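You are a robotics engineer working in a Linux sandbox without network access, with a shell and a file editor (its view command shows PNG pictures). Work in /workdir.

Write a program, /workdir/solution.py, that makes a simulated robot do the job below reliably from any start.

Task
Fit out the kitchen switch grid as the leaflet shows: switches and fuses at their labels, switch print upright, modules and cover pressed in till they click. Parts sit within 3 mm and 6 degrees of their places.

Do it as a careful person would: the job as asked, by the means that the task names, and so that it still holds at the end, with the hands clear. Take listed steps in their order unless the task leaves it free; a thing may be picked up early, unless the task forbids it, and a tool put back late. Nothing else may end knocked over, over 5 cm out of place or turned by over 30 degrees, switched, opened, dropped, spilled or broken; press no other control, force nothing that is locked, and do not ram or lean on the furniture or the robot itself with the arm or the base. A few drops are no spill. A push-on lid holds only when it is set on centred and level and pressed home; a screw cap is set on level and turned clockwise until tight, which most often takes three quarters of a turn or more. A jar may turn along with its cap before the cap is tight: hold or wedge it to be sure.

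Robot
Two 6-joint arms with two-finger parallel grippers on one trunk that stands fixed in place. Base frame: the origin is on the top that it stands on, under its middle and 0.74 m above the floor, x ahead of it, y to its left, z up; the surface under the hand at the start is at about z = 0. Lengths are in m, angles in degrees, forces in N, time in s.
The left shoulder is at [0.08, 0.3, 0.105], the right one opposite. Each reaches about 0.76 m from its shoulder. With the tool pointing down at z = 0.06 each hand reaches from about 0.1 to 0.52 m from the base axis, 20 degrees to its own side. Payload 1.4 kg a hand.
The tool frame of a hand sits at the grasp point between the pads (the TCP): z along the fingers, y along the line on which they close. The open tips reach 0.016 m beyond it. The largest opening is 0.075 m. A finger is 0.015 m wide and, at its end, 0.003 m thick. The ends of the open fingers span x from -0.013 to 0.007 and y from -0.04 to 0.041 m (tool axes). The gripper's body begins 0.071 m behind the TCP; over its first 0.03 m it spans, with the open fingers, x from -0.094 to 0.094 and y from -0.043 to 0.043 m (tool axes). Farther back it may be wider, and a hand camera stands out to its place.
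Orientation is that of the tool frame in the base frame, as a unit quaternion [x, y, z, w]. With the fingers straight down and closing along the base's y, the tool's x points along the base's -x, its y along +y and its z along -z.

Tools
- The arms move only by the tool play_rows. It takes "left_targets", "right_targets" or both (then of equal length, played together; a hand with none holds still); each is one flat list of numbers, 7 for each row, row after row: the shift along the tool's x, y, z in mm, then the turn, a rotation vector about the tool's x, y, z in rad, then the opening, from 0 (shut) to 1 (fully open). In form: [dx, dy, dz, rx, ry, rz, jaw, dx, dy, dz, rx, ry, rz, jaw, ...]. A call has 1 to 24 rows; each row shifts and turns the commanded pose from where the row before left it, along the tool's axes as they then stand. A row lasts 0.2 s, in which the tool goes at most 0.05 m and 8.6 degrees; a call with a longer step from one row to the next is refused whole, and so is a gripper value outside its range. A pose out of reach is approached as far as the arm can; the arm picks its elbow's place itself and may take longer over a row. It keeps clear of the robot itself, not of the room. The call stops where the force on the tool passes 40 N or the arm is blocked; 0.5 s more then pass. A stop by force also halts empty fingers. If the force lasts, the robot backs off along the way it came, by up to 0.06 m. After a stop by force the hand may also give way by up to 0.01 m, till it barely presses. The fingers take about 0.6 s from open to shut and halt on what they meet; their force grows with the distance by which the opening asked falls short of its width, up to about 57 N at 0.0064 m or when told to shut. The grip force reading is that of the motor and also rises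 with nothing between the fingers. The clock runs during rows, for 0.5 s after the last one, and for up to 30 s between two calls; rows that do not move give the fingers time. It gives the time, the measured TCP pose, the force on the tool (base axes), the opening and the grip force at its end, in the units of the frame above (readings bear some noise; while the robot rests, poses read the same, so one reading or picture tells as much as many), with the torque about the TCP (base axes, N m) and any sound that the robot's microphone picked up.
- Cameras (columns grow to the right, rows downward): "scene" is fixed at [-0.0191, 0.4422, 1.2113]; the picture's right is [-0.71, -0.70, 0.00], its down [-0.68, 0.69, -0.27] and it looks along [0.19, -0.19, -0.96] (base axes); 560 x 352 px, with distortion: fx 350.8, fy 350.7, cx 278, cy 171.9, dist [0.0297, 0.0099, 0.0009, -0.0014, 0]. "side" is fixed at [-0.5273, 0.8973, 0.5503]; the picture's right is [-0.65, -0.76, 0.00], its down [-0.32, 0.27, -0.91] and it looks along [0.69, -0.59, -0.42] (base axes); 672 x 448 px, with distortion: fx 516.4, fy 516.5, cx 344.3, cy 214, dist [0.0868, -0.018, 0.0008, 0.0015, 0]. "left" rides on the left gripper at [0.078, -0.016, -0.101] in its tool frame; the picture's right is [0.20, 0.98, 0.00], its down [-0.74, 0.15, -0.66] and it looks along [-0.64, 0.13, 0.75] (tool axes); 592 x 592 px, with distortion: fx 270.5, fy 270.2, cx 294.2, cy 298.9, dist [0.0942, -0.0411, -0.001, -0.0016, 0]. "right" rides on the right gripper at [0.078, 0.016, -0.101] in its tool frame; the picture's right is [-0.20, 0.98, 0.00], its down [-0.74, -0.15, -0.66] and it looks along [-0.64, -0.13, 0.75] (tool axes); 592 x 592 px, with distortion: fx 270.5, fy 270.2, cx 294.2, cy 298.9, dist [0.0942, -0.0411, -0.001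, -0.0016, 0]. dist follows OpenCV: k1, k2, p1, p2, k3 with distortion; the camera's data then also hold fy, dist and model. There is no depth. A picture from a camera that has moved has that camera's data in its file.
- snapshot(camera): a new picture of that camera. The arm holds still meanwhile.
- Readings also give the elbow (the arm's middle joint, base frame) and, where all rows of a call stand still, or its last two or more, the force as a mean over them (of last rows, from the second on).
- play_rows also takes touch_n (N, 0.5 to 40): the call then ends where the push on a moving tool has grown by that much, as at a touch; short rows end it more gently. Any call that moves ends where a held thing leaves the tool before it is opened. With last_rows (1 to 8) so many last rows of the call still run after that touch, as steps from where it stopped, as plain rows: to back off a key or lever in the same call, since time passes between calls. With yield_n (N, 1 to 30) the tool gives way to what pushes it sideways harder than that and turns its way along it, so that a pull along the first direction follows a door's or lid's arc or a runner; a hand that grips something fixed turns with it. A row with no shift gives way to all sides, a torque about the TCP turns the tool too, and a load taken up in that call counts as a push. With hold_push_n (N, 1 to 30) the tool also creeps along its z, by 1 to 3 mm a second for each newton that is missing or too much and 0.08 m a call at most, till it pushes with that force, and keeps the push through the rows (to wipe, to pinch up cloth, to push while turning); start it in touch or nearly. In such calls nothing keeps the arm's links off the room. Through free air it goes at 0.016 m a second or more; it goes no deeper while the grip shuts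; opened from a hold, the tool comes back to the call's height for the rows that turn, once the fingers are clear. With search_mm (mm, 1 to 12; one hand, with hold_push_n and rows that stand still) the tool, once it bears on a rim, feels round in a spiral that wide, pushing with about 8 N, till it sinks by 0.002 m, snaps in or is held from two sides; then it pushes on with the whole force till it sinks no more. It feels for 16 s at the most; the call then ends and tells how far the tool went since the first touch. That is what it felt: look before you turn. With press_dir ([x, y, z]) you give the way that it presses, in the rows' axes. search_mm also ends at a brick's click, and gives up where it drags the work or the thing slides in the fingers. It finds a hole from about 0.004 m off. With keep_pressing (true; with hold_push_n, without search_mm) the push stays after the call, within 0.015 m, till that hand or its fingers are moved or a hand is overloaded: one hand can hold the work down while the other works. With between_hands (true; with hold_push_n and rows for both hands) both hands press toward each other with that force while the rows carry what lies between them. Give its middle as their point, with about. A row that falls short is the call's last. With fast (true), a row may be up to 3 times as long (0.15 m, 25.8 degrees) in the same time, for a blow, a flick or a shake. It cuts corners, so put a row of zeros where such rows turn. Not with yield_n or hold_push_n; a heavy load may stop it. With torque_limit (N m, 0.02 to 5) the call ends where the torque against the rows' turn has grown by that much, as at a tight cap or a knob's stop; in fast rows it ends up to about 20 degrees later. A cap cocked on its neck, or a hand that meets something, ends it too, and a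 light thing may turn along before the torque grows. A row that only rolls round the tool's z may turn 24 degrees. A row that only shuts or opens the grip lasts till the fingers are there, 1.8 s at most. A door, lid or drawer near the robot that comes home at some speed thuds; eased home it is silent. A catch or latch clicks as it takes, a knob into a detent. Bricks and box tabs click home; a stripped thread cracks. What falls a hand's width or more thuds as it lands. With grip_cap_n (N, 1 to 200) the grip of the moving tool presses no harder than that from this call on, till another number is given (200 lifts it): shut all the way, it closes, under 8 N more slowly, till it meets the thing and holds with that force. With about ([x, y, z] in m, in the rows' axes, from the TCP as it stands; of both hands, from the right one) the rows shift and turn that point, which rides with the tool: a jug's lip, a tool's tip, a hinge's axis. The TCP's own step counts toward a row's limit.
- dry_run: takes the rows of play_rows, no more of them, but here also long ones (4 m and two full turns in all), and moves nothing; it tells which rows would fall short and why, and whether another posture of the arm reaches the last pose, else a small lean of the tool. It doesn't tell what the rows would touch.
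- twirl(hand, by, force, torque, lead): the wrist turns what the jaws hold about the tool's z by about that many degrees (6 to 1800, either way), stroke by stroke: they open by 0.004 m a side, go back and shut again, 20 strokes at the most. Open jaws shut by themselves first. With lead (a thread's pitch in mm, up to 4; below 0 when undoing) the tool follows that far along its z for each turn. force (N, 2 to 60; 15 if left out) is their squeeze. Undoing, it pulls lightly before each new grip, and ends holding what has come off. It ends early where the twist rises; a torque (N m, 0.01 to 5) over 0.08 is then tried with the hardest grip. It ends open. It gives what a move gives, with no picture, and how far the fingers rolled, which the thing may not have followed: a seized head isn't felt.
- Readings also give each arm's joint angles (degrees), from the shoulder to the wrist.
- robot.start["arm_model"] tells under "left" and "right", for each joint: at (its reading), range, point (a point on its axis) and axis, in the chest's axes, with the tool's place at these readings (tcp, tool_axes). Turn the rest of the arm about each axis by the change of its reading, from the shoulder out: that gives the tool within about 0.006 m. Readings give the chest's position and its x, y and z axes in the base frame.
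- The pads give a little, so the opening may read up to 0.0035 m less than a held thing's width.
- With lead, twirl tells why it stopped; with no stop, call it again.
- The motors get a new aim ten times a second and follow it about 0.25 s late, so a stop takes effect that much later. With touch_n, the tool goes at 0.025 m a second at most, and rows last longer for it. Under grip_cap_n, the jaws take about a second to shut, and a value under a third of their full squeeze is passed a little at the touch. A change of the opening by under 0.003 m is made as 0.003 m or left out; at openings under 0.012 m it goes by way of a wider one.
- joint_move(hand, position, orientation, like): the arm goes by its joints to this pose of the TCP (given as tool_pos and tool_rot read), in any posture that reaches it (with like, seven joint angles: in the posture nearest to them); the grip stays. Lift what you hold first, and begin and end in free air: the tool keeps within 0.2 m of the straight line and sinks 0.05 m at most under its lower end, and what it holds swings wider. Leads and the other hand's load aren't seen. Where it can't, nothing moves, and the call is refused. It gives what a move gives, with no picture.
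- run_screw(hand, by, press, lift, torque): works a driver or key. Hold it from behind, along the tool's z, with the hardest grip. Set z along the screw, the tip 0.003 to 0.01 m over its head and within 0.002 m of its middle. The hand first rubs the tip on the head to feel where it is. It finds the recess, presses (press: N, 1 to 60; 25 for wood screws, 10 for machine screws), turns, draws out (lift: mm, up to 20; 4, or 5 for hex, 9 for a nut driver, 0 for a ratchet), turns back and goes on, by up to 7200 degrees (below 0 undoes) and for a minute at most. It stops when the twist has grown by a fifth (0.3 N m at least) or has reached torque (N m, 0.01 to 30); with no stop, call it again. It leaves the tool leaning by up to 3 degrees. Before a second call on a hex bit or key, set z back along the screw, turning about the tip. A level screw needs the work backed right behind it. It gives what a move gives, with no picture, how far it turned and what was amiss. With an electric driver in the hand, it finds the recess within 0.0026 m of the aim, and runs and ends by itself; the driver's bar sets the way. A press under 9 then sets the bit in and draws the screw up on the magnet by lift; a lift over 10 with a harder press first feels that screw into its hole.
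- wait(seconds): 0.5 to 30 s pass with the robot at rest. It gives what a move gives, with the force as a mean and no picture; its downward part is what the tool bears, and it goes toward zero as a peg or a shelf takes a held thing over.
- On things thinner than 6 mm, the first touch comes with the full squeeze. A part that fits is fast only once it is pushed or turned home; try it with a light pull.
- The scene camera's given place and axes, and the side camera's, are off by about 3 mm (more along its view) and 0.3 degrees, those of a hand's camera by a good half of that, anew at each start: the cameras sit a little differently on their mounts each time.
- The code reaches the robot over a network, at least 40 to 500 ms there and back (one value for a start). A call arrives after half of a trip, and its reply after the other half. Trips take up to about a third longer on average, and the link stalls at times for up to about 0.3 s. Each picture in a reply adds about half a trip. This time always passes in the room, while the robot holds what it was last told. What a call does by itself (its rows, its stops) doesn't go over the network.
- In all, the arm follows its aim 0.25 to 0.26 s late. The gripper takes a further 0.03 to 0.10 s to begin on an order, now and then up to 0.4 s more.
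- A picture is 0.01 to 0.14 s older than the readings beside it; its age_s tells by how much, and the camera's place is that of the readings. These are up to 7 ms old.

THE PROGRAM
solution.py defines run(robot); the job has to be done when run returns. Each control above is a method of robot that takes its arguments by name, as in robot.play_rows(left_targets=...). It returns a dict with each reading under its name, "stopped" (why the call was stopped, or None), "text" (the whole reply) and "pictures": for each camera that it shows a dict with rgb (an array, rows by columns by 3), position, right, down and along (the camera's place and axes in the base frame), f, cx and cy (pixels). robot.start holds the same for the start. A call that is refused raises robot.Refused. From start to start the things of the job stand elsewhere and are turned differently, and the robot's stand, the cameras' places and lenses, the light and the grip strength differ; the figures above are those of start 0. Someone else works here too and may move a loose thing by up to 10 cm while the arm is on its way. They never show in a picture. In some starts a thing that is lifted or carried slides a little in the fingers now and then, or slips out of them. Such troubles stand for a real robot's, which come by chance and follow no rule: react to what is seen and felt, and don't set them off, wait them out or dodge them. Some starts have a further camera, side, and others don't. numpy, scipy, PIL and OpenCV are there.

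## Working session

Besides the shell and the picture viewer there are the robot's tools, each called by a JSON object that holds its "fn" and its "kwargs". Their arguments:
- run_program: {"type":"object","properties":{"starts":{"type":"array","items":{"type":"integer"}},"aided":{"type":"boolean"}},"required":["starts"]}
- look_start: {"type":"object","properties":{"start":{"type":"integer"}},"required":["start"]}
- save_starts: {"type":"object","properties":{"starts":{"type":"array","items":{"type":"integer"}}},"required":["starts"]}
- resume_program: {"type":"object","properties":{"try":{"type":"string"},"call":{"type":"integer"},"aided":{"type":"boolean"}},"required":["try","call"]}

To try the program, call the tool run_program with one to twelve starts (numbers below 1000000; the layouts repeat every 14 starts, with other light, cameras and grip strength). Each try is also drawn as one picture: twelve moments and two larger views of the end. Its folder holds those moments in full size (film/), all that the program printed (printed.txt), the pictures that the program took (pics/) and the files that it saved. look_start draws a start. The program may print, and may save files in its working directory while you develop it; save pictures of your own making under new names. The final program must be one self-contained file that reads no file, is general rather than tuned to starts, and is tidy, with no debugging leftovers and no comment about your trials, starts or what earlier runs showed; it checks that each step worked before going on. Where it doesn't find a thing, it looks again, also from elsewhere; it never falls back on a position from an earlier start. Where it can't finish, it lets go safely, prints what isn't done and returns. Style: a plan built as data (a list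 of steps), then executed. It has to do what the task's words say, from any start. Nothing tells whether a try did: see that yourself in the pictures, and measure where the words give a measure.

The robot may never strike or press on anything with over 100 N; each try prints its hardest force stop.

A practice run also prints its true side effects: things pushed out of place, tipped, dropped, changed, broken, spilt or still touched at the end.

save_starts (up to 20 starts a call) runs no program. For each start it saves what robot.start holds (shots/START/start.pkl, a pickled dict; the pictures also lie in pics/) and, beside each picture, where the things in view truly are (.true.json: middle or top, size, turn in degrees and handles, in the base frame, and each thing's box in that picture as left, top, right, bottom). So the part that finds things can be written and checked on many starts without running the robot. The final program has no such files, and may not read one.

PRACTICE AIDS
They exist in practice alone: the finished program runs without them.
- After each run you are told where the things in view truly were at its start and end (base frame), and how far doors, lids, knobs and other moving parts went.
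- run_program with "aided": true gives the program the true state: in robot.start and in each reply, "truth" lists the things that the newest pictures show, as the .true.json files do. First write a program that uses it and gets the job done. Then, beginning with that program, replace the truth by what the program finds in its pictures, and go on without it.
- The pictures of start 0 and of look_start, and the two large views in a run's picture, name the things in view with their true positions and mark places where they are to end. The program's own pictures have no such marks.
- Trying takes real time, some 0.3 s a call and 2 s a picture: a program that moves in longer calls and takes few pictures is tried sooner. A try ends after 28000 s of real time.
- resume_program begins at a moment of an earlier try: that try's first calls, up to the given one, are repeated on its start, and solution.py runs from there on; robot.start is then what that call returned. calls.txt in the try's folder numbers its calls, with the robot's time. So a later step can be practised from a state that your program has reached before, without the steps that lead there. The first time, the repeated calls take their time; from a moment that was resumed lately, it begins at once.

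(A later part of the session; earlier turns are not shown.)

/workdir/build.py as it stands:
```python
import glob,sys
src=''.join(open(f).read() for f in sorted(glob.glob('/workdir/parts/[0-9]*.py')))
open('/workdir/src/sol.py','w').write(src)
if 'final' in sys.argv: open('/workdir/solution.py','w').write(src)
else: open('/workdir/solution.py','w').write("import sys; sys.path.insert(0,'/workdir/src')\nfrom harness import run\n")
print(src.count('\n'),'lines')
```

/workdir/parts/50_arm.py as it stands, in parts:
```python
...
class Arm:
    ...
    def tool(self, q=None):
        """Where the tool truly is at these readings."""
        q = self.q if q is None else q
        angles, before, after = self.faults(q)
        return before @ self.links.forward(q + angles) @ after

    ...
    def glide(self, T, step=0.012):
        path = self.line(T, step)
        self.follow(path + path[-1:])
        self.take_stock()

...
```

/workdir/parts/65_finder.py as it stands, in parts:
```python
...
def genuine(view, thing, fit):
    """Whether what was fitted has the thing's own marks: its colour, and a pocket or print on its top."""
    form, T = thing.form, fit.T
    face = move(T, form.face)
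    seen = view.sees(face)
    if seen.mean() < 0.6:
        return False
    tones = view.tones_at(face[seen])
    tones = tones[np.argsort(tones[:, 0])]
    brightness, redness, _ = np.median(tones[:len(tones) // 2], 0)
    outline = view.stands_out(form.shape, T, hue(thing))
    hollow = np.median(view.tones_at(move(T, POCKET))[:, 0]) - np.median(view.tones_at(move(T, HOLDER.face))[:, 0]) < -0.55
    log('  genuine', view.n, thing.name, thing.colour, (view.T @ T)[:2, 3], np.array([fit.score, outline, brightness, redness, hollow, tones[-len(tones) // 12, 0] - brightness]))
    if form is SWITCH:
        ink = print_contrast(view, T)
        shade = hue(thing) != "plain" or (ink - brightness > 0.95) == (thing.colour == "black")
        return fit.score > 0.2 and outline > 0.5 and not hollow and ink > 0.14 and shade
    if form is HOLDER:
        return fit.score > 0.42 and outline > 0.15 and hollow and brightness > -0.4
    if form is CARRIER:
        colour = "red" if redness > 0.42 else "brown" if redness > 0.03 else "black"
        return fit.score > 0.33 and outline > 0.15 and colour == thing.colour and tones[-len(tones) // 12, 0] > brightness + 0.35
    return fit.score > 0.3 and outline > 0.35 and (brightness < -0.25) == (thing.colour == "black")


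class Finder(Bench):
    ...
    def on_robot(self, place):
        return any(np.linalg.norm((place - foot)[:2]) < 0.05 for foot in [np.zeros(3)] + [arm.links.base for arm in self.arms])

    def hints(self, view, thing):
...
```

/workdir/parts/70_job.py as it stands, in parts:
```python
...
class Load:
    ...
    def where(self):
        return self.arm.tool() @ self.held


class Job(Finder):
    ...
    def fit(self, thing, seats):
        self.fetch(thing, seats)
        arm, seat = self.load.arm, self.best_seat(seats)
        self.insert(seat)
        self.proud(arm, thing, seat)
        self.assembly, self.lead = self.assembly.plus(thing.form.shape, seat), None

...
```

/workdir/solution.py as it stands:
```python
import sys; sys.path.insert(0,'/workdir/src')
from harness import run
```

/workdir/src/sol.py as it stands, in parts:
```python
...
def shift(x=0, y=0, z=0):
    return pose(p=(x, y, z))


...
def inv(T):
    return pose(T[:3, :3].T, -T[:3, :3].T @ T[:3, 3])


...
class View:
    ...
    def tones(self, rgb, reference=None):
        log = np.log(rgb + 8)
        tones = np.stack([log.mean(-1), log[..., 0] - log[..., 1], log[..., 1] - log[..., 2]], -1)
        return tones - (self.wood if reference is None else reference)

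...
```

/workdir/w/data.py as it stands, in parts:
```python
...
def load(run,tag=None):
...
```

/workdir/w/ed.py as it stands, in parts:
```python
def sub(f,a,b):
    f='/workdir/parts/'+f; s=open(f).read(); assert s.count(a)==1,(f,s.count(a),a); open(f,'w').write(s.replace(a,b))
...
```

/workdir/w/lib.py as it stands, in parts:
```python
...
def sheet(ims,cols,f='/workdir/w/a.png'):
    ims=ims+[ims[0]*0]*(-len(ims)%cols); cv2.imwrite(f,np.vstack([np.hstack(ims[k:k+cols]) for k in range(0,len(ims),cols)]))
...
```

```bash
cd /workdir && cat parts/70_job.py
```

```text
# ---------------------------------------------------------------- the job

Take = namedtuple("Take", "cost arm grip")
IN_HAND = spread(2.5, 0.5, 2.5, 0.7, 3, 0.7)    # of a held thing, about the fingertips
AT_TIPS = shift(z=TIP)
APPROACH = 0.032
HOPS = [(0, 0), (0, 0), (1.1, 0), (-1.1, 0), (0, 0.9), (0, -0.9), (2, 0), (-2, 0)]    # mm off a slot, try after try
GAPE = 0.009                                    # by which the open jaws are wider than the thing
FINGER_CORNERS = np.vstack(draw_fingers(MM).corners[:4])
U = (MM, MM, MM, DEG, DEG, DEG)


class Load:
    """A thing in a hand, and its pose in the tool's frame."""

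    def __init__(self, thing, arm, held, width):
        self.thing, self.shape, self.arm, self.held, self.width = thing, thing.form.shape, arm, held, width

    def where(self):
        return self.arm.tool() @ self.held


class Job(Finder):
    def __init__(self, robot):
        super().__init__(robot)
        self.load, self.lead = None, None

    def strain(self, arm, W, grip):
        """How awkward it is for the arm to come down on a thing at W with this grip."""
        T = W @ grip.pose
        if T[2, 2] > -0.6:
            return NEVER
        fingers = FINGER_CORNERS + np.sign(FINGER_CORNERS) * (0, grip.width / 2 + 0.005, 0)
        q = arm.solve(T)
        if (not self.allows(arm, q) or not self.allows(arm, arm.solve(shift(z=0.045) @ T))
                or self.room(move(T, fingers), 0).min() < 1.5 * MM):
            return NEVER
        reach = np.linalg.norm((T[:3, 3] - arm.links.base)[:2])
        return (8 * (1 + T[2, 2]) + 10 * max(reach - 0.35, 0) + 10 * max(abs(q[5]) - 105 * DEG, 0)
                + 100 * max(0.02 - self.clearance(arm, q), 0))

    def feasible(self, take, W):
        """Asks the robot about a grip that brings the gripper near its body."""
        arm, T = take.arm, W @ take.grip.pose
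        if self.clearance(arm, arm.solve(T)) > 0.03:
            return True
        arm.jaw = (take.grip.width + GAPE) / WIDEST
        if arm.accepts(self.route(arm, arm.solve(shift(z=APPROACH) @ T)) + [arm.solve(shift(z=-0.002) @ T)]):
            return True
        log('refused', arm.hand, take.grip.lean, take.grip.width, self.clearance(arm, arm.solve(T)))
        return False

    def takes(self, thing, W, grips=None):
        takes = [Take(self.strain(arm, W, grip) + 0.5 * (not arm.busy) + 2 * (arm not in self.calibrated)
                      + 3 * (grip.askew > 0) + grip.askew / 20, arm, grip)
                 for arm in self.arms for grip in grips or thing.form.grips]
        return sorted((take for take in takes if take.cost < NEVER), key=lambda take: take.cost)

    def direct(self, thing, W, seats):
        """The ways to take the thing at W straight to one of its seats, the best first."""
        takes = self.takes(thing, W, [grip for grip in thing.form.grips if grip.cost < NEVER])
        takes = [Take(cost + grip.cost + 2 * min(self.strain(arm, self.grid @ seat, grip) for seat in seats), arm, grip)
                 for cost, arm, grip in takes]
        return sorted((take for take in takes if take.cost < 12), key=lambda take: take.cost)

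    def free_places(self, size):
        """Bare places on the bench, those handiest for both arms first."""
        places = [np.array([x, y, 0]) for x in np.arange(0.16, 0.45, 0.04) for y in self.grid[1, 3] + np.arange(-0.4, 0.41, 0.04)]
        places.sort(key=lambda place: sum(abs(np.linalg.norm(place - arm.links.base) - 0.3) * (1 + (arm is self.main)) for arm in self.arms))
        chosen = []
        for place in places:
            if (np.abs(move(inv(self.grid), place)[:2]) > np.array([0.125, 0.095]) + size).any() \
                    and all(np.linalg.norm(place - other) > 0.07 for other in chosen) and self.bare(place, size):
                chosen.append(place)
                yield place

    def relay(self, thing, W, seats):
        """Sets the thing down where, and turned how, it can be taken to its seat."""
        takes = list(itertools.islice((take for take in self.takes(thing, W) if self.feasible(take, W)), 8))
        options = []
        for place, yaw in itertools.product(itertools.islice(self.free_places(0.045), 4), np.arange(8) * np.pi / 4):
            goal = shift(*place) @ turn(z=yaw)
            cost, take = min(((take.cost + self.strain(take.arm, goal, take.grip), take) for take in takes),
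                             key=lambda option: option[0], default=(NEVER, None))
            options += [(cost + onward.cost, take, goal) for onward in (self.direct(thing, goal, seats)[:1] if cost < NEVER else ())]
        if not options:
            raise Trouble(f"the {thing.name} is out of reach")
        cost, take, goal = min(options, key=lambda option: option[0])
        log('relay', cost, take.arm.hand, take.grip.lean, goal[:3, 3], yaw_of(goal) / DEG)
        self.inspect(goal[:3, 3])
        if not self.bare(goal[:3, 3], 0.045):
            raise Trouble("the place to set it down is taken")
        self.pick(thing, W, take)
        self.set_down(goal)

    def grasp(self, thing, W, take):
        """Closes the jaws on the thing where it stands."""
        _, arm, grip = take
        if arm not in self.calibrated:
            self.calibrate(arm)
        arm.jaw = (grip.width + GAPE) / WIDEST
        above = shift(z=APPROACH)
        self.travel(arm, arm.solve(above @ W @ grip.pose))
        for _ in range(3):
            W = self.measure(arm, arm.snap(), thing.form.shape, W, ON_BENCH, good=0.25)
            if W is None:
                raise Trouble(f"the {thing.name} is no longer where it was")
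            distance, angle = apart(arm.tool(), above @ W @ grip.pose)
            log('pick', distance, angle / DEG)
            if distance < 0.008 and angle < 6 * DEG:
                break
            arm.glide(above @ W @ grip.pose)
        arm.glide(shift(z=0.02) @ W @ grip.pose)
        arm.glide(shift(z=0.002) @ W @ grip.pose)
        arm.settle(W @ grip.pose, (0, 0, TIP), 1.2 * MM)
        off = untwist(inv(arm.tool() @ AT_TIPS) @ W @ grip.pose @ AT_TIPS) * (1, 0, 1, 0, 1, 0)
        self.forget(move(W, middle(thing.form.shape)))
        arm.set_jaws(0)
        arm.take_stock()
        log('opening', arm.opening, arm.force, off / U)
        width = arm.opening + 1.3 * MM
        if not (20 * MM < width if grip.askew else abs(width - grip.width) < 2.5 * MM):
            raise Trouble(f"the jaws did not close on the {thing.name}")
        self.load = Load(thing, arm, AT_TIPS @ twist(off) @ inv(grip.pose @ AT_TIPS), width)
        self.load.doubt = spread(4, 4, 0, 0, 0, 0.6 * grip.askew) * (grip.askew > 0)

    def pick(self, thing, W, take):
        self.grasp(thing, W, take)
        arm = take.arm
        arm.glide(shift(z=APPROACH) @ arm.tool())
        self.check_load()

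    def check_load(self):
        """Looks how the load sits in the hand. Gives the view, with the load as a blocker."""
        load, arm = self.load, self.load.arm
        if arm.opening < load.width - 5 * MM:
            raise Trouble(f"the {load.thing.name} has slipped out")
        view, expected = arm.snap(), inv(arm.camera) @ load.held
        fit = view.track(load.shape, expected, carried(IN_HAND, inv(load.held) @ AT_TIPS) + load.doubt)
        log('in hand', round(fit.score, 2), untwist(inv(AT_TIPS) @ arm.camera @ fit.T @ inv(load.held) @ AT_TIPS) / U, arm.opening)
        load.held, load.doubt = arm.camera @ fit.T, 0
        arm.outline = np.vstack([FINGERTIPS, move(load.held, np.vstack(load.shape.corners))])
        view.blockers += load.shape.placed(fit.T)
        return view

    def let_go(self, arm, wider=0.009):
        arm.set_jaws(arm.opening + wider)
        self.load, arm.outline = None, FINGERTIPS
        arm.take_stock()
        arm.glide(shift(z=APPROACH) @ arm.tool())

    def set_down(self, goal):
        load, arm = self.load, self.load.arm
        self.travel(arm, arm.solve(shift(z=0.015) @ goal @ inv(load.held)))
        self.check_load()
        home = goal @ inv(load.held)
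        arm.settle(shift(z=0.005) @ home, load.held[:3, 3], 3 * MM)
        arm.follow(arm.line(shift(z=-0.003) @ home, 0.002))
        self.push(arm, 0, 2)
        log('set down', untwist(inv(goal) @ load.where()) / U, arm.force)
        arm.follow([arm.q] * 2)
        self.lead = goal[:3, 3]
        self.let_go(arm)

    def push(self, arm, first, last):
        """Ramps a downward force on the fingertips up or down."""
        forces = np.linspace(first, last, int(abs(last - first) / (1.5 if last > first else 8)) + 2)[1:]
        tips = move(arm.tool(), (0, 0, TIP))
        arm.follow([arm.goal] * len(forces), [arm.links.torques(arm.goal, tips, np.array([0, 0, -force])) for force in forces])

    def press(self, arm, most):
        """Presses harder and harder until something clicks, and eases off. Tells whether it clicked."""
        force, clicked = 0, bool(arm.heard)
        while not clicked and force < most and arm.force[2] < 33:
            step = 5 if force else 10
            try:
                self.push(arm, force, force + step)
            except Trouble:
                return bool(arm.heard)
            force, clicked = force + step, bool(arm.heard)
            log('    press', force, arm.tool()[:3, 3] / MM, arm.force, arm.heard)
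        self.push(arm, force, 0)
        return clicked or bool(arm.heard)

    def align(self, seat, height, within):
        """Brings the load so high over its seat, by sight. Gives the seat's pose as the arm sees it."""
        load, arm = self.load, self.load.arm
        for k in range(6):
            grid = self.measure(arm, self.check_load(), self.assembly)
            if grid is None:
                raise Trouble("the grid does not show clearly")
            miss = untwist(inv(shift(z=height) @ grid @ seat) @ load.where())
            log('miss', miss / U)
            if np.abs(miss[:2]).max() < within and abs(miss[2]) < 3 * MM and np.abs(miss[3:]).max() < DEG:
                break
            goal = shift(z=height) @ grid @ seat @ inv(load.held)
            if miss[2] > 0.008:
                arm.glide(shift(z=0.003) @ goal)
            arm.settle(goal, load.held[:3, 3], 0.7 * within)
        return grid @ seat

    def best_seat(self, seats):
        load, arm = self.load, self.load.arm
        grip = Grip(inv(load.held), load.width, 0, 0)
        return min(seats, key=lambda seat: self.strain(arm, self.grid @ seat, grip))

    def lower(self, W, height):
        """Lowers the load to so high over its seat at W. Gives the height that it has got to."""
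        load, arm = self.load, self.load.arm
        arm.follow(arm.line(shift(z=height) @ W @ inv(load.held), 0.0025))
        log('   ', untwist(inv(W) @ load.where()) / U, arm.force, arm.heard)
        return (inv(W) @ load.where())[2, 3]

    def insert(self, seat):
        load, arm, depth = self.load, self.load.arm, BODY * MM
        clicks = load.thing.form is not CARRIER
        self.travel(arm, arm.solve(shift(z=depth + 0.02) @ self.grid @ seat @ inv(load.held)))
        for x, y in HOPS:
            W = self.align(seat @ shift(x * MM, y * MM), depth + 0.003, 0.6 * MM)
            if self.lower(W, 0.009) < 0.014:
                clicked = bool(arm.heard)
                self.lower(W, 0)
                clicked = clicked or self.press(arm, 40 if clicks else 10)
                log('   ', untwist(inv(W) @ load.where()) / U, arm.force, clicked)
                if clicked or not clicks and (inv(W) @ load.where())[2, 3] < 0.004:
                    return self.let_go(arm)
            arm.glide(shift(z=depth + 0.005 - (inv(W) @ load.where())[2, 3]) @ arm.tool())
        raise Trouble(f"the {load.thing.name} does not go in")

    def proud(self, arm, thing, seat):
        """How far the thing is seen to stand out of its seat; None if it is not in its slot."""
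        view, shape = arm.snap(), thing.form.shape
        fingers = view.blockers
        view.blockers = fingers + shape.placed(inv(view.T) @ self.grid @ seat)
        grid = self.measure(arm, view, self.assembly)
        if grid is None:
            return None
        view.blockers = fingers + self.assembly.placed(inv(view.T) @ grid)
        T = inv(view.T) @ grid @ seat
        fit = view.track(shape, T @ shift(z=0.002), spread(0.4, 0.4, 4, 1, 1, 0.7))
        log('seated', round(fit.score, 2), untwist(inv(T) @ fit.T) / U)
        return (inv(T) @ fit.T)[2, 3] if fit.score > 0.4 else None

    def fetch(self, thing, seats):
        """Gets the thing into a hand that can take it to one of its seats."""
        while self.load is None:
            lead, self.lead = self.lead, None
            W = self.find(thing, lead)
            self.lead = W[:3, 3]
            take = next((take for take in self.direct(thing, W, seats) if self.feasible(take, W)), None)
            log(thing.name, W[:3, 3], yaw_of(W) / DEG, take and (take.arm.hand, take.cost, take.grip.lean))
            if take is None:
                self.relay(thing, W, seats)
            else:
                self.pick(thing, W, take)

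    def fit(self, thing, seats):
        self.fetch(thing, seats)
        arm, seat = self.load.arm, self.best_seat(seats)
        self.insert(seat)
        self.proud(arm, thing, seat)
        self.assembly, self.lead = self.assembly.plus(thing.form.shape, seat), None

    def lay(self, thing, seats):
        self.fetch(thing, [shift(z=0.027 - seat[2, 3]) @ seat for seat in seats])
        load, arm = self.load, self.load.arm
        seat = self.best_seat([shift(z=0.027 - seat[2, 3]) @ seat for seat in seats])
        self.travel(arm, arm.solve(shift(z=0.015) @ self.grid @ seat @ inv(load.held)))
        W = self.align(seat, 0, 0.5 * MM)
        self.let_go(arm, 0.006)
        seat = shift(z=seats[0][2, 3] - seat[2, 3]) @ seat
        view = arm.snap()
        grid = self.measure(arm, view, self.assembly)
        W = self.measure(arm, view, thing.form.shape, grid @ seat @ shift(z=0.002), spread(2, 2, 4, 3, 2, 1))
        log('lies', untwist(inv(grid @ seat) @ W) / U)
        self.assembly, self.lead = self.assembly.plus(thing.form.shape, seat, 0.3), None
        arm.set_jaws(0)
        top = move(grid @ seat, (0, 0, bounds(thing.form.shape)[1][2]))
        home = shift(*top) @ pose(arm.tool()[:3, :3]) @ inv(AT_TIPS)
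        arm.glide(shift(z=0.025) @ home)
        arm.settle(shift(z=0.02) @ home, (0, 0, TIP), 1.5 * MM)
        arm.follow(arm.line(home, 0.004))
        log('touch', untwist(inv(home) @ arm.tool()) / U, arm.force, arm.heard)
        log('clicked', self.press(arm, 30 if thing.form is COVER else 15), untwist(inv(home) @ arm.tool()) / U)
        arm.glide(shift(z=0.04) @ home)
        arm.set_jaws(WIDEST)
        self.measure(arm, arm.snap(), self.assembly)

    def recover(self):
        """After a trouble: notes a lost load and brings an empty hand clear."""
        for arm in self.arms:
            if self.load and self.load.arm is arm and arm.opening < self.load.width - 5 * MM:
                self.lead, self.load = self.load.where()[:3, 3] * (1, 1, 0), None
            if arm.busy and not (self.load and self.load.arm is arm):
                self.let_go(arm)

    def do(self, step, *args):
        for _ in range(4):
            try:
                step(self, *args)
                return True
            except Trouble as trouble:
                log('TROUBLE', trouble)
                self.recover()
        return False

    def finish(self):
        for arm in self.arms:
            if arm.busy:
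                self.park(arm)


def slot(column, row, z):
    return shift((column - 2.5) * PITCH * MM, row * ROW * MM, z * MM)


SWITCHES = [("oven", "red"), ("hob", "black"), ("hood", "grey"), ("microwave", "yellow"), ("fridge", "green"), ("washer", "blue")]
PLAN = [(Job.find_grid,)]
PLAN += [(Job.fit, Thing(f"{name} switch", SWITCH, colour), [slot(k, 1, -BODY)]) for k, (name, colour) in enumerate(SWITCHES)]
PLAN += [(Job.fit, Thing("fuse module", HOLDER, "white"), [slot(k, -1, -BODY) @ turn(z=a) for a in (0, np.pi)]) for k in range(6)]
PLAN += [(Job.fit, Thing("fuse carrier", CARRIER, colour), [slot(k, -1, HEAD - BODY - STEM) @ turn(z=a) for a in (0, np.pi)])
         for k, colour in enumerate(("brown", "red", "red", "brown", "black", "brown"))]
PLAN += [(Job.lay, Thing("locking frame", FRAME, "black"), [shift(z=(FLANGE - BODY) * MM) @ turn(z=a) for a in (0, np.pi)]),
         (Job.lay, Thing("cover", COVER, "white"), [shift(z=(FLANGE - BODY + 4) * MM) @ turn(z=a) for a in (0, np.pi)])]


def log(*a):
    pass
```

```bash
cd /workdir && ls w runs shots/0 shots/0/pics start0/pics; cat w/s.sh; cat w/ed.py; cat w/lib.py; cat w/ov.py; cat w/gen.py
```

```text
runs:
002_start3
003_start0
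004_start0
005_start0
006_start0
007_start0
008_start0
009_start0
010_start0
011_start0
011_start4
012_start4
013_start0
013_start4
014_start4
015_start0
015_start4
016_start0
017_start0

shots/0:
pics
start.pkl

shots/0/pics:
000_left.json
000_left.png
000_left.true.json
000_right.json
000_right.png
000_right.true.json
000_scene.json
000_scene.png
000_scene.true.json
000_side.json
000_side.png
000_side.true.json

start0/pics:
000_left.json
000_left.png
000_right.json
000_right.png
000_scene.json
000_scene.png
000_side.json
000_side.png

w:
G044.npy
a.png
b.png
data.py
ed.py
fit.py
gen.py
grids.pkl
gridviews.pkl
idx.py
idx2.py
lib.py
m0.png
m1.png
m2.png
models.py
ov.py
rows0.pkl
rows4.pkl
s.sh
show.py
t1.py
t10.py
t11.py
t12.py
t13.py
t14.py
t15.py
t2.py
t20.py
t21.py
t22.py
t23.py
t24.py
t25.py
t26.py
t3.py
t30.py
t31.py
t32.py
t33.py
t34.py
t4.py
t5.py
t6.py
t7.py
t8.py
t9.py
txt.py
#!/bin/bash
# summary of a run's tries
for d in /workdir/runs/$(printf %03d $1)_start${2:-*}; do echo "== $(basename $d): $(grep -E '=== step' $d/log.txt | awk '{printf "%s@%s ", $4, $1}' | tr -d '[]')"; grep -E "TROUBLE|STOPPED|REFUSED|Error|end t|relay" $d/log.txt | cut -c1-130 | head -${3:-14}; done
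def sub(f,a,b):
    f='/workdir/parts/'+f; s=open(f).read(); assert s.count(a)==1,(f,s.count(a),a); open(f,'w').write(s.replace(a,b))
def cut(f,a,b,new):
    f='/workdir/parts/'+f; s=open(f).read(); assert s.count(a)==1,(f,s.count(a),a); i=s.index(a); j=s.index(b,i+1) if b else len(s); open(f,'w').write(s[:i]+new+s[j:])
import sys,pickle,glob,json; sys.path.insert(0,'/workdir/src')
from sol import *
import sol
np.set_printoptions(precision=2,suppress=True,linewidth=200)
U=(MM,MM,MM,DEG,DEG,DEG)
class Run:
    def __init__(s,n,st='*'):
        s.dir=glob.glob(f'/workdir/runs/{n:03d}_start{st}')[0]; s.L=L=pickle.load(open(s.dir+'/log.pkl','rb')); s.n0=L.get('n0',0)
        s.F=dict(zip([i for i,c in enumerate(L['calls'],s.n0+1) if c[0]=='snapshot'][::-1],sorted([f for f in glob.glob(s.dir+'/pics/*.png') if '/000_' not in f],key=lambda f:int(f.split('/')[-1].split('_')[0]))[::-1]))
    def call(s,n): return s.L['calls'][n-1-s.n0]
    def tracks(s,n): return [t for t in s.L['tracks'] if t['n']==n]
    def view(s,n,T=None):
        c=s.call(n); cam=c[1]['camera']; p=dict(c[2]['pictures'][cam]); p['rgb']=cv2.imread(s.F[n])[...,::-1].copy()
        tr=s.tracks(n); v=View(p,T if T is not None else tr[-1]['cam'] if tr else None); v.n=n; v.hand=cam
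        if cam!='scene':
            v.mount=[t['mount'] for t in s.L['tracks'] if t.get('hand')==cam][-1]
            v.opening=next(s.call(k)[2][cam+'_opening'] for k in range(n,0,-1) if cam+'_opening' in s.call(k)[2])
            v.blockers=draw_fingers(v.opening).placed(inv(v.mount))
        return v
def overlay(v,items,half=45,sc=5,at=None):
    """items: (shape,T); crop about the first item"""
    c=v.pixels(move(items[0][1],middle(items[0][0]))[None])[0] if at is None else np.array(at)
    M=np.array([[sc,0,-(c[0]-half)*sc],[0,sc,-(c[1]-half)*sc]],float)
    im=cv2.warpAffine((255*(v.rgb[...,::-1]/255)**.8).astype(np.uint8),M,(int(2*half*sc),)*2,flags=cv2.INTER_CUBIC)
    for (sh,T),col in zip(items,[(0,255,0),(255,0,255),(255,255,0)]*9):
        for u in v.pixels(move(T,sh.points[v.shown(sh,T)]))@M[:,:2].T+M[:,2]: cv2.circle(im,tuple(int(round(a)) for a in u),1,col,-1)
    im=im[::-1,::-1].copy(); cv2.putText(im,str(v.n),(3,16),0,.6,(0,255,255),1); return im
def sheet(ims,cols,f='/workdir/w/a.png'):
    ims=ims+[ims[0]*0]*(-len(ims)%cols); cv2.imwrite(f,np.vstack([np.hstack(ims[k:k+cols]) for k in range(0,len(ims),cols)]))
import os
def load_ck(run,st,k):
    f=glob.glob(f'/workdir/runs/{run:03d}_start{st}/ck{k:02d}_*.pkl')[0]
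    class Un(pickle.Unpickler):
        def persistent_load(s,i): return None if i=='robot' else getattr(sol,i)
    return Un(open(f,'rb')).load()[0]
import sys,pickle,glob,cv2,numpy as np
# ov.py run n1,n2,... [cols] [scale] [crop x0,y0,x1,y1] [raw]
a=(sys.argv[1]+':*').split(':'); run=glob.glob(f'/workdir/runs/{int(a[0]):03d}_start{a[1]}')[0]; L=pickle.load(open(run+'/log.pkl','rb'))
ns=[int(x) for x in sys.argv[2].split(',')]; cols=int(sys.argv[3]) if len(sys.argv)>3 else 3; sc=float(sys.argv[4]) if len(sys.argv)>4 else 1.2
x0,y0,x1,y1=map(int,sys.argv[5].split(',')) if len(sys.argv)>5 else (0,0,592,400)
ims=[]
F=dict(zip([i for i,c in enumerate(L['calls'],L.get('n0',0)+1) if c[0]=='snapshot'][::-1],sorted([f for f in glob.glob(run+'/pics/*.png') if '/000_' not in f],key=lambda f:int(f.split('/')[-1].split('_')[0]))[::-1]))
for n in ns:
    f=F[n]; im=cv2.imread(f); im=(255*(im/255)**.8).astype(np.uint8); im=cv2.resize(im,None,fx=sc,fy=sc,interpolation=cv2.INTER_CUBIC)
    if 'raw' not in sys.argv:
      for t,c in zip([t for t in L['tracks'] if t['n']==n],[(0,255,0),(255,0,255),(255,255,0),(0,128,255)]*9):
        for u,v in (t['uv']+.5)*sc-.5: cv2.circle(im,(int(round(u)),int(round(v))),1 if sc>2.4 else 0,c,-1)
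    im=im[int(y0*sc):int(y1*sc),int(x0*sc):int(x1*sc)]
    if 'scene' not in f: im=im[::-1,::-1]
    o=np.zeros((int(y1*sc)-int(y0*sc),int(x1*sc)-int(x0*sc),3),np.uint8); o[:im.shape[0],:im.shape[1]]=im
    cv2.putText(o,str(n),(3,16),0,.6,(0,255,255),1); ims.append(o)
ims+=[ims[0]*0]*(-len(ims)%cols)
cv2.imwrite('/workdir/w/a.png',np.vstack([np.hstack(ims[k:k+cols]) for k in range(0,len(ims),cols)]))
import re,sys,glob,numpy as np,collections
np.set_printoptions(precision=2,suppress=True,linewidth=200)
# genuine-feature statistics, split by whether the place was later picked for that thing
G=collections.defaultdict(list)
for f in sum([glob.glob(f'/workdir/runs/{int(a):03d}_*/log.txt') for a in sys.argv[2:]],[]):
    t=open(f).read(); picks=collections.defaultdict(list)
    for blk in t.split('=== step')[1:]:
        m=re.search(r'genuine \d+ (.*?) (\w+) \[',blk)
        for p in re.findall(r"measure part.*?array\(\[(.*?)\]\).*\n.*pick.*\n(?:.*\n){0,4}?.*opening",blk):
            if m: picks[m.group(1),m.group(2)].append(np.array([float(x) for x in p.split(',')][:2])/1000)
    for n,c,p,v in re.findall(r'genuine \d+ (.*?) (\w+) \[(.*?)\] \[(.*?)\]',t):
        if sys.argv[1] not in n: continue
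        p=np.array(p.split(),float); true=any(np.linalg.norm(p-q)<.02 for q in picks[n,c]); G[n,c,true].append(np.r_[np.array(v.split(),float),p])
print('score outline bright red hollow ink')
for k in sorted(G):
    a=np.array(G[k])
    if k[2]: print(k,len(a),*np.percentile(a[:,:6],[0,15,50,100],0))
    else: print(k,len(a),*a[np.argsort(-a[:,0])[:4]],sep='\n    ')
```

View /workdir/start0/pics/000_left.png

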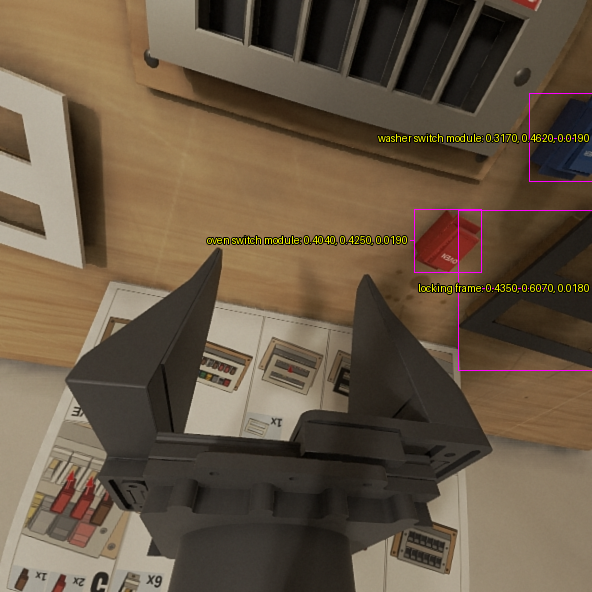

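```bash
cd /workdir/w && cat > e1.py <<'EOF'
from ed import *
sub('65_finder.py','''        return any(np.linalg.norm((place - foot)[:2]) < 0.05 for foot in [np.zeros(3)] + [arm.links.base for arm in self.arms])
''','''        return np.linalg.norm(place[:2]) < 0.05 or any((np.abs(place - arm.links.base - (-0.01, 0, 0))[:2] < (0.042, 0.1)).all()
                                                       for arm in self.arms)
''')
sub('65_finder.py','''        return fit.score > 0.33 and outline > 0.15 and colour == thing.colour and tones[-len(tones) // 12, 0] > brightness + 0.35
''','''        marked = tones[-len(tones) // 12, 0] > brightness + 0.35
        return fit.score > 0.33 and outline > (0.25 if colour == "brown" else 0.45) and colour == thing.colour and marked and not hollow
''')
sub('70_job.py','''            arm.glide(shift(z=depth + 0.005 - (inv(W) @ load.where())[2, 3]) @ arm.tool())
''','''            arm.glide(shift(z=depth + 0.005) @ W @ inv(load.held))
''')
EOF
python e1.py && cd .. && python build.py && ls runs/017_start0 | head -30; tail -5 runs/017_start0/calls.txt; grep -n "=== step" runs/017_start0/log.txt
```

```text
1541 lines
calls.txt
ck13_442.pkl
ck14_492.pkl
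ck15_549.pkl
ck16_583.pkl
ck17_618.pkl
film
film.png
log.pkl
log.txt
pics
printed.txt
solution.py
633 1050.8 s snapshot
634 1053.9 s play_rows
635 1055.5 s play_rows
636 1061.1 s play_rows
637 1064.0 s play_rows
1:[442] === step 13 t 0 real 0
46:[492] === step 14 t 805.3 real 67
82:[549] === step 15 t 907.6 real 144
109:[583] === step 16 t 961.5 real 186
139:[618] === step 17 t 1018.2 real 231
```

```bash
cd /workdir && echo '{"resume":"/workdir/runs/017_start0/ck17_618.pkl"}' > cfg.json
```

```text
(no output)
```

{"fn": "resume_program", "kwargs": {"try": "017_start0", "call": 618}}

```text
start 0: the program ran to its end; ended at 1265 s after 159 calls; force stops 0; side effects: none; picture: runs/018_start0/film.png
truly, at the start (base frame, m): thirteen amp fuse carrier middle [0.137, -0.158, 0.023], turned 155.0 degrees; three amp fuse carrier middle [0.12, -0.086, 0.023], turned 155.0 degrees; three amp fuse carrier middle [0.179, -0.178, 0.023], turned 155.0 degrees; thirteen amp fuse carrier middle [0.204, -0.125, 0.023], turned 155.0 degrees; five amp fuse carrier middle [0.162, -0.106, 0.023], turned 155.0 degrees; thirteen amp fuse carrier middle [0.096, -0.139, 0.023], turned 155.0 degrees; locking frame middle [0.435, 0.607, 0.018], turned -96.0 degrees; oven switch module middle [0.404, 0.425, 0.019], turned -103.0 degrees; hob switch module middle [0.126, 0.485, 0.019], turned -70.0 degrees; hood switch module middle [0.313, 0.568, 0.019], turned -93.0 degrees; microwave switch module middle [0.239, 0.651, 0.019], turned -51.0 degrees; fridge switch module middle [0.109, 0.542, 0.019], turned -113.0 degrees; washer switch module middle [0.317, 0.462, 0.019], turned -87.0 degrees; fuse module middle [0.119, 0.2, 0.017], turned -62.0 degrees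; fuse module middle [0.156, 0.06, 0.017], turned -78.0 degrees; fuse module middle [0.09, 0.076, 0.017], turned -81.0 degrees
truly, at the end (base frame, m): thirteen amp fuse carrier middle [0.231, 0.287, 0.053], turned -90.0 degrees; three amp fuse carrier middle [0.231, 0.339, 0.054], turned 90.0 degrees; three amp fuse carrier middle [0.231, 0.313, 0.053], turned -90.0 degrees; thirteen amp fuse carrier middle [0.231, 0.235, 0.053], turned 90.0 degrees; five amp fuse carrier middle [0.231, 0.261, 0.053], turned 90.0 degrees; thirteen amp fuse carrier middle [0.231, 0.365, 0.053], turned -90.0 degrees; locking frame middle [0.265, 0.3, 0.049], turned -90.0 degrees; oven switch module middle [0.299, 0.365, 0.044], turned -90.0 degrees; hob switch module middle [0.299, 0.339, 0.044], turned -90.0 degrees; hood switch module middle [0.299, 0.313, 0.043], turned -90.0 degrees; microwave switch module middle [0.299, 0.287, 0.043], turned -90.0 degrees; fridge switch module middle [0.299, 0.261, 0.043], turned -90.0 degrees; washer switch module middle [0.299, 0.235, 0.043], turned -90.0 degrees; fuse module middle [0.231, 0.235, 0.041], turned 90.0 degrees; fuse module middle [0.231, 0.339, 0.041], turned 90.0 degrees; fuse module middle [0.231, 0.261, 0.041], turned -90.0 degrees
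```

```bash
cd /workdir && sed -n '/=== step 19/,$p' runs/018_start0/log.txt | cut -c1-170
```

```text
[679] === step 19 t 1118.4 real 95
[679]   genuine 552 locking frame black [ 0.37 -0.39] [ 0.22  0.26 -0.88 -0.33  0.    1.25]
[679]   genuine 76 locking frame black [0.44 0.6 ] [ 0.59  0.88 -0.97 -0.15  0.    0.25]
[679]   genuine 76 locking frame black [0.44 0.6 ] [ 0.59  0.88 -0.97 -0.15  0.    0.25]
[682]   genuine 682 locking frame black [0.44 0.6 ] [ 0.52  0.59 -0.91 -0.17  0.    0.28]
[682]   measure part 682 0.64 [ 1.42  0.06  0.41 -0.34  0.07  0.19] ('at', array([438.43, 603.54,  15.99]), np.float64(-97.2))
[682] locking frame [0.44 0.6  0.02] -97.2442 ('left', np.float64(4.090416426245888), 10)
[684]   measure part 684 0.56 [ 0.61  0.82 -0.62 -0.1  -0.05 -0.15] ('at', array([439.09, 602.94,  15.6 ]), np.float64(-97.4))
[684] pick 0.0078 1.1107
[693] opening 0.0315 [ 1.2  0.6 -0.4] [ 0.59 -0.   -0.22 -0.    0.02  0.  ]
[695] in hand 0.61 [-0.59 -0.01 -0.94  0.02 -0.19  0.05] 0.0315
[697] in hand 0.61 [-0.01 -0.03  0.   -0.05  0.05  0.01] 0.0315
[697]   measure grid 697 0.58 [-0.31  0.45  0.21  0.02 -0.06 -0.11] 
[697] miss [ 1.63 -0.63 13.87 -0.93 -0.18  0.1 ]
[703] in hand 0.63 [ 0.01  0.02 -0.01  0.02  0.05  0.01] 0.0313
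[703]   measure grid 703 0.57 [ 0.17 -0.09  0.21 -0.16 -0.05 -0.12] 
[703] miss [-0.58  0.72  0.33  0.56 -0.05 -0.09]
[709] in hand 0.66 [-0.    0.    0.02  0.03  0.04 -0.  ] 0.0313
[709]   measure grid 709 0.58 [-0.17  0.11 -0.01 -0.1  -0.06 -0.06] 
[709] miss [-0.02  0.55  0.22  0.01 -0.04  0.04]
[712] in hand 0.64 [ 0.    0.01 -0.    0.01  0.03  0.  ] 0.0313
[712]   measure grid 712 0.56 [-0.33  0.08  0.   -0.09 -0.02 -0.08] 
[712] miss [-0.15  0.56 -0.26  0.04 -0.03 -0.08]
[714] in hand 0.65 [ 0.    0.01  0.    0.    0.01 -0.  ] 0.0313
[714]   measure grid 714 0.57 [-0.23 -0.03  0.01 -0.09 -0.04 -0.08] 
[714] miss [-0.16  0.52 -0.26  0.04 -0.02 -0.07]
[716] in hand 0.64 [ 0.   -0.01  0.01 -0.01  0.02  0.  ] 0.0313
[716]   measure grid 716 0.57 [-0.04 -0.23  0.31 -0.11 -0.04 -0.09] 
[716] miss [-0.15  0.55 -0.24  0.03 -0.04 -0.08]
[725]   measure grid 725 0.33 [-0.63 -0.33 -0.46  0.03  0.18 -0.03] 
[725]   measure part 725 0.52 [ 0.44  0.29 -1.04  0.34  0.04 -0.04] ('at', array([265.18, 299.17,  48.37]), np.float64(-90.9))
[725] lies [ 0.41  0.26  0.97  0.34  0.04 -0.03]
[729] touch [-0.62 -0.45 -1.58  0.01 -0.05 -0.02] [ 0.2 -0.4  4.1] 
[730]     press 10 [265.   297.43  68.27] [-0.8 -0.2 13.8] 
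[731]     press 15 [264.99 297.43  68.01] [-0.1 -0.1 17.8] 
[732] clicked False [-0.86 -0.34 -1.31  0.05 -0.04  0.18]
[735]   measure grid 735 0.56 [ 0.06 -0.01 -0.07 -0.1   0.21 -0.03] 
[735] errors [-0.11 -0.51 -0.02 -1.52 -2.2   0.57  0.    0.11  0.02  0.22  0.8   0.   -5.31  3.83 -2.32  0.37 -0.88  0.   -0.16  0.18 -1.12 -0.12  0.11  0.02] grid [265.1
[735] === step 20 t 1192.7 real 185
[735]   genuine 525 cover white [0.42 0.01] [ 0.7   0.78  0.45 -0.1   0.    0.05]
[738]   genuine 738 cover white [0.42 0.01] [ 0.72  0.85  0.24 -0.16  0.    0.05]
[738]   measure part 738 0.72 [-0.    0.   -0.01 -0.01  0.11 -0.  ] ('at', array([421.35,  14.12,  15.45]), np.float64(-101.2))
[738] cover [0.42 0.01 0.02] -101.1974 ('left', np.float64(2.212910984891121), 0)
[741]   measure part 741 0.76 [ 0.18  0.54 -0.77 -0.22  0.    0.12] ('at', array([421.85,  13.83,  14.87]), np.float64(-101.1))
[741] pick 0.0072 1.3794
[746] opening 0.0317 [-2.7  2.7  1.1] [ 0.98  0.   -1.1   0.   -0.04  0.  ]
[748] in hand 0.75 [-0.12 -0.04  0.16  0.14 -0.09  0.17] 0.0317
[750] in hand 0.77 [-0.01 -0.01  0.04 -0.02  0.02 -0.  ] 0.0317
[750]   measure grid 750 0.55 [ 0.07  0.11 -0.38 -0.09 -0.01  0.17] 
[750] miss [-1.47 -0.31 12.92 -0.49  0.45 -0.22]
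[756] in hand 0.8 [-0.02  0.03 -0.01  0.02  0.02 -0.01] 0.0317
[756]   measure grid 756 0.54 [-0.03 -0.28  0.25 -0.   -0.13 -0.01] 
[756] miss [-0.15  0.82 -0.73 -0.09  0.11  0.28]
[759] in hand 0.79 [ 0.   -0.01 -0.   -0.01 -0.01 -0.  ] 0.0317
[759]   measure grid 759 0.56 [-0.02 -0.16 -0.03 -0.16 -0.06  0.09] 
[759] miss [-0.08  0.33 -0.06  0.08  0.06 -0.06]
[762]   measure grid 762 0.53 [ 0.08 -0.34 -0.13 -0.03 -0.01  0.05] 
[762]   measure part 762 0.7 [-0.05  0.36 -0.26 -0.01  0.25 -0.14] ('at', array([265.16, 299.13,  53.42]), np.float64(-90.9))
[762] lies [-0.05  0.33  1.74 -0.01  0.25 -0.14]
[766] touch [ 0.29  0.24 -1.21 -0.04  0.02  0.03] [0.2 0.3 4.8] 
[767]     press 10 [264.09 299.21  73.36] [-1.8 -0.2 11.7] 
[768]     press 15 [263.86 299.18  73.05] [-0.9  0.  17.2] 
[769]     press 20 [263.49 299.72  72.67] [ 0.2  0.  22.5] 
[770]     press 25 [262.91 299.64  70.35] [-0.7  0.2 23.5] 
[771]     press 30 [261.05 299.48  68.46] [-0.2 -1.3 28.1] snap
[772] clicked True [ 0.38  0.87 -0.16  0.05  0.2   0.07]
[775]   measure grid 775 0.61 [ 0.21 -0.06  0.03 -0.14  0.07 -0.19] 
[775] errors [-0.1  -0.51 -0.04 -1.59 -2.2   0.55  0.    0.1   0.03  0.24  0.81  0.   -5.43  3.85 -2.23  0.37 -0.89  0.   -0.15  0.18 -1.12 -0.12  0.11  0.02] grid [265.0
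[777] end t 1264.7 real 242 cpu 24
```

View /workdir/runs/018_start0/film.png

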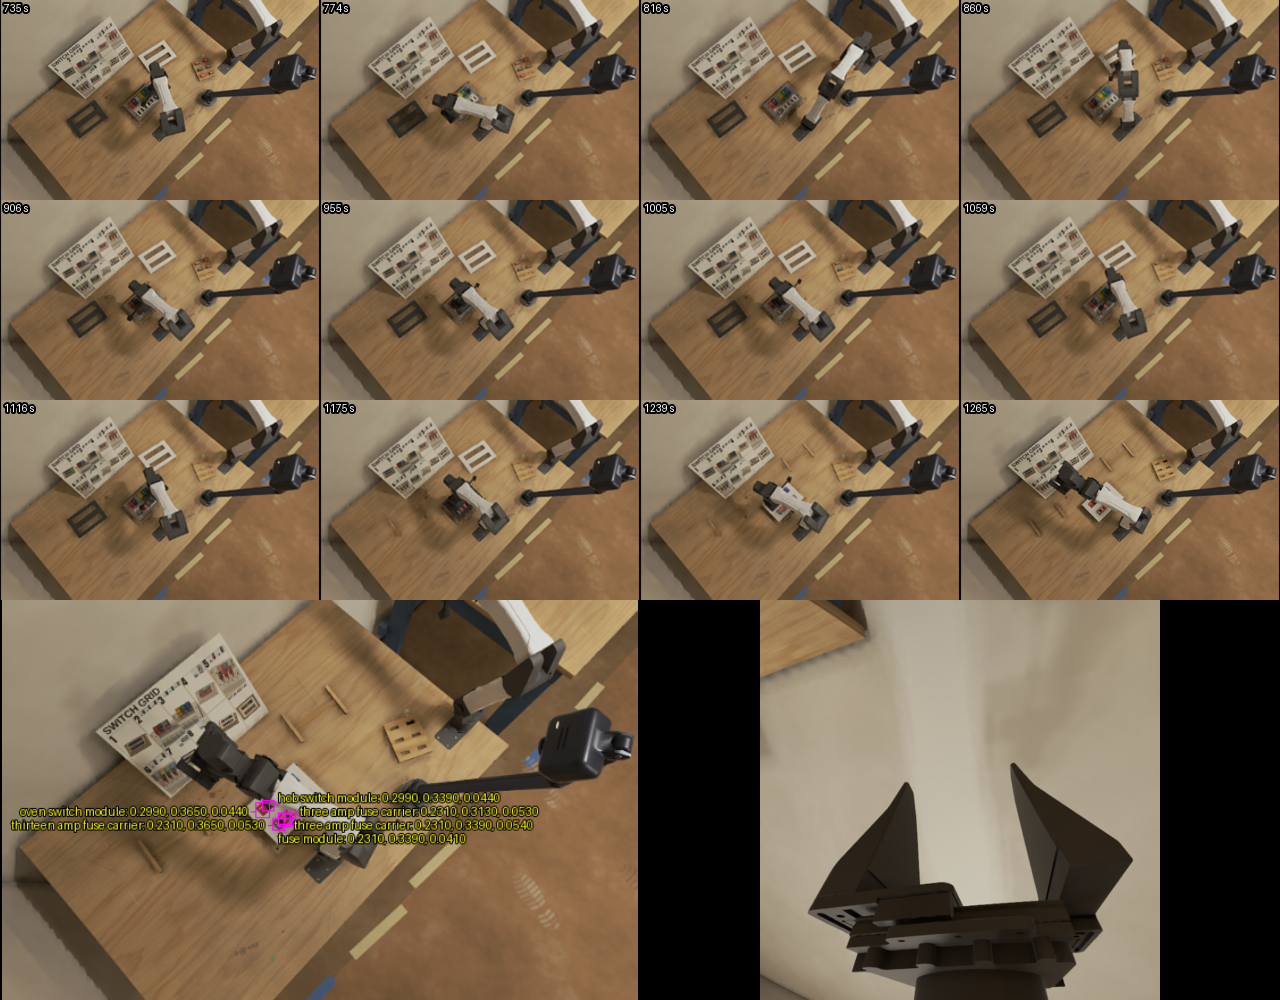

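```bash
cd /workdir && python w/ov.py 18 716,725,735,759,762,775 3 1.0 0,0,592,420 raw
```

```text
(no output)
```

View /workdir/w/a.png

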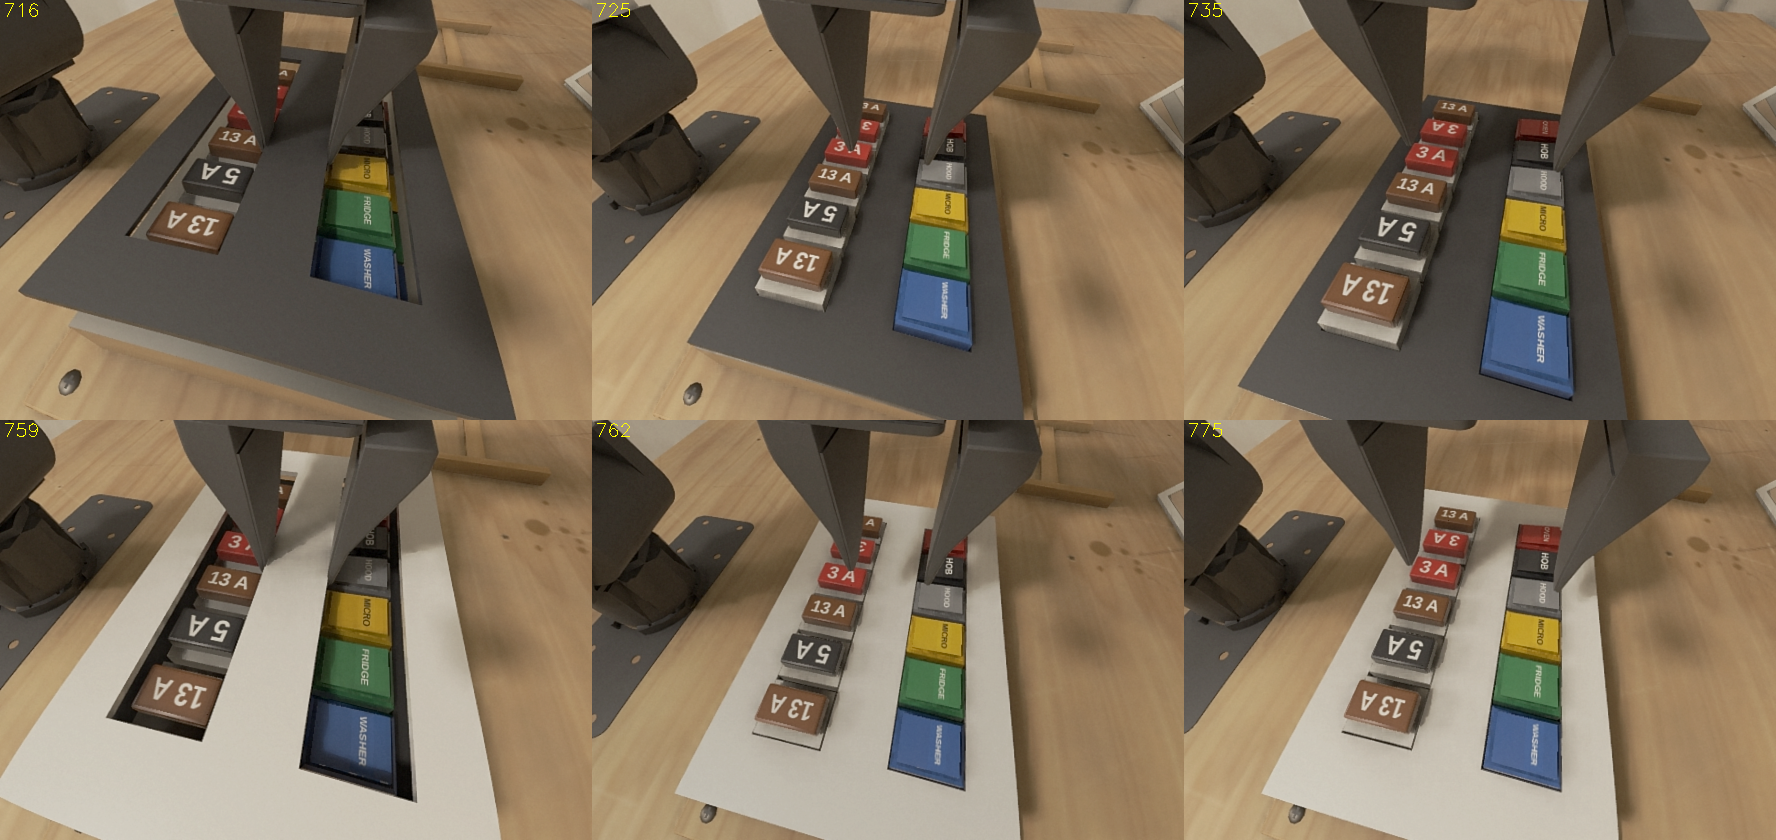

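```bash
cd /workdir && ls runs/002_start3/pics | head -30; cat runs/002_start3/solution.py | head -40
```

```text
000_left.json
000_left.png
000_right.json
000_right.png
000_scene.json
000_scene.png
000_side.json
000_side.pngcat: runs/002_start3/solution.py: No such file or directory
```

```bash
cd /workdir && cat > w/t40.py <<'EOF'
from lib import *
ims=[]
for s in range(14):
    st=pickle.load(open(f'/workdir/shots/{s}/start.pkl','rb'))
    for cam in ('left','right'):
        im=st['pictures'][cam]['rgb'][...,::-1][::-1,::-1][:330]
        ims.append(cv2.resize(im,None,fx=.42,fy=.42,interpolation=cv2.INTER_AREA))
sheet(ims,7)
EOF
cd w && python t40.py; ls ../runs/003_start0/pics | head -40; ls -la /workdir
```

```text
000_left.json
000_left.png
000_right.json
000_right.png
000_scene.json
000_scene.png
000_side.json
000_side.png
006_left.json
006_left.png
009_left.json
009_left.png
011_left.json
011_left.png
013_left.json
013_left.png
015_left.json
015_left.png
017_left.json
017_left.png
019_left.json
019_left.png
022_left.json
022_left.png
024_left.json
024_left.png
026_left.json
026_left.png
028_left.json
028_left.png
031_left.json
031_left.png
033_left.json
033_left.png
036_left.json
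036_left.png
040_right.json
040_right.png
042_right.json
042_right.png
total 48
drwxr-xr-x  9 agent agent 4096 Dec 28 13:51 .
drwxr-xr-x 22 root  root  4096 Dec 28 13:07 ..
-rw-r--r--  1 agent agent  362 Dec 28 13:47 build.py
-rw-r--r--  1 agent agent   51 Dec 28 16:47 cfg.json
drwxr-xr-x  2 agent agent 4096 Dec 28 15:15 parts
drwxr-xr-x  2 agent agent 4096 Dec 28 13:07 pics
drwxr-xr-x 22 agent agent 4096 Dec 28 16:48 runs
drwxr-xr-x 16 agent agent 4096 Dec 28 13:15 shots
-rw-r--r--  1 agent agent   70 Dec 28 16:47 solution.py
drwxr-xr-x  3 agent agent 4096 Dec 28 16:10 src
drwxr-xr-x  3 agent agent 4096 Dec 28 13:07 start0
drwxr-xr-x  2 agent agent 4096 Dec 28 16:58 w
```

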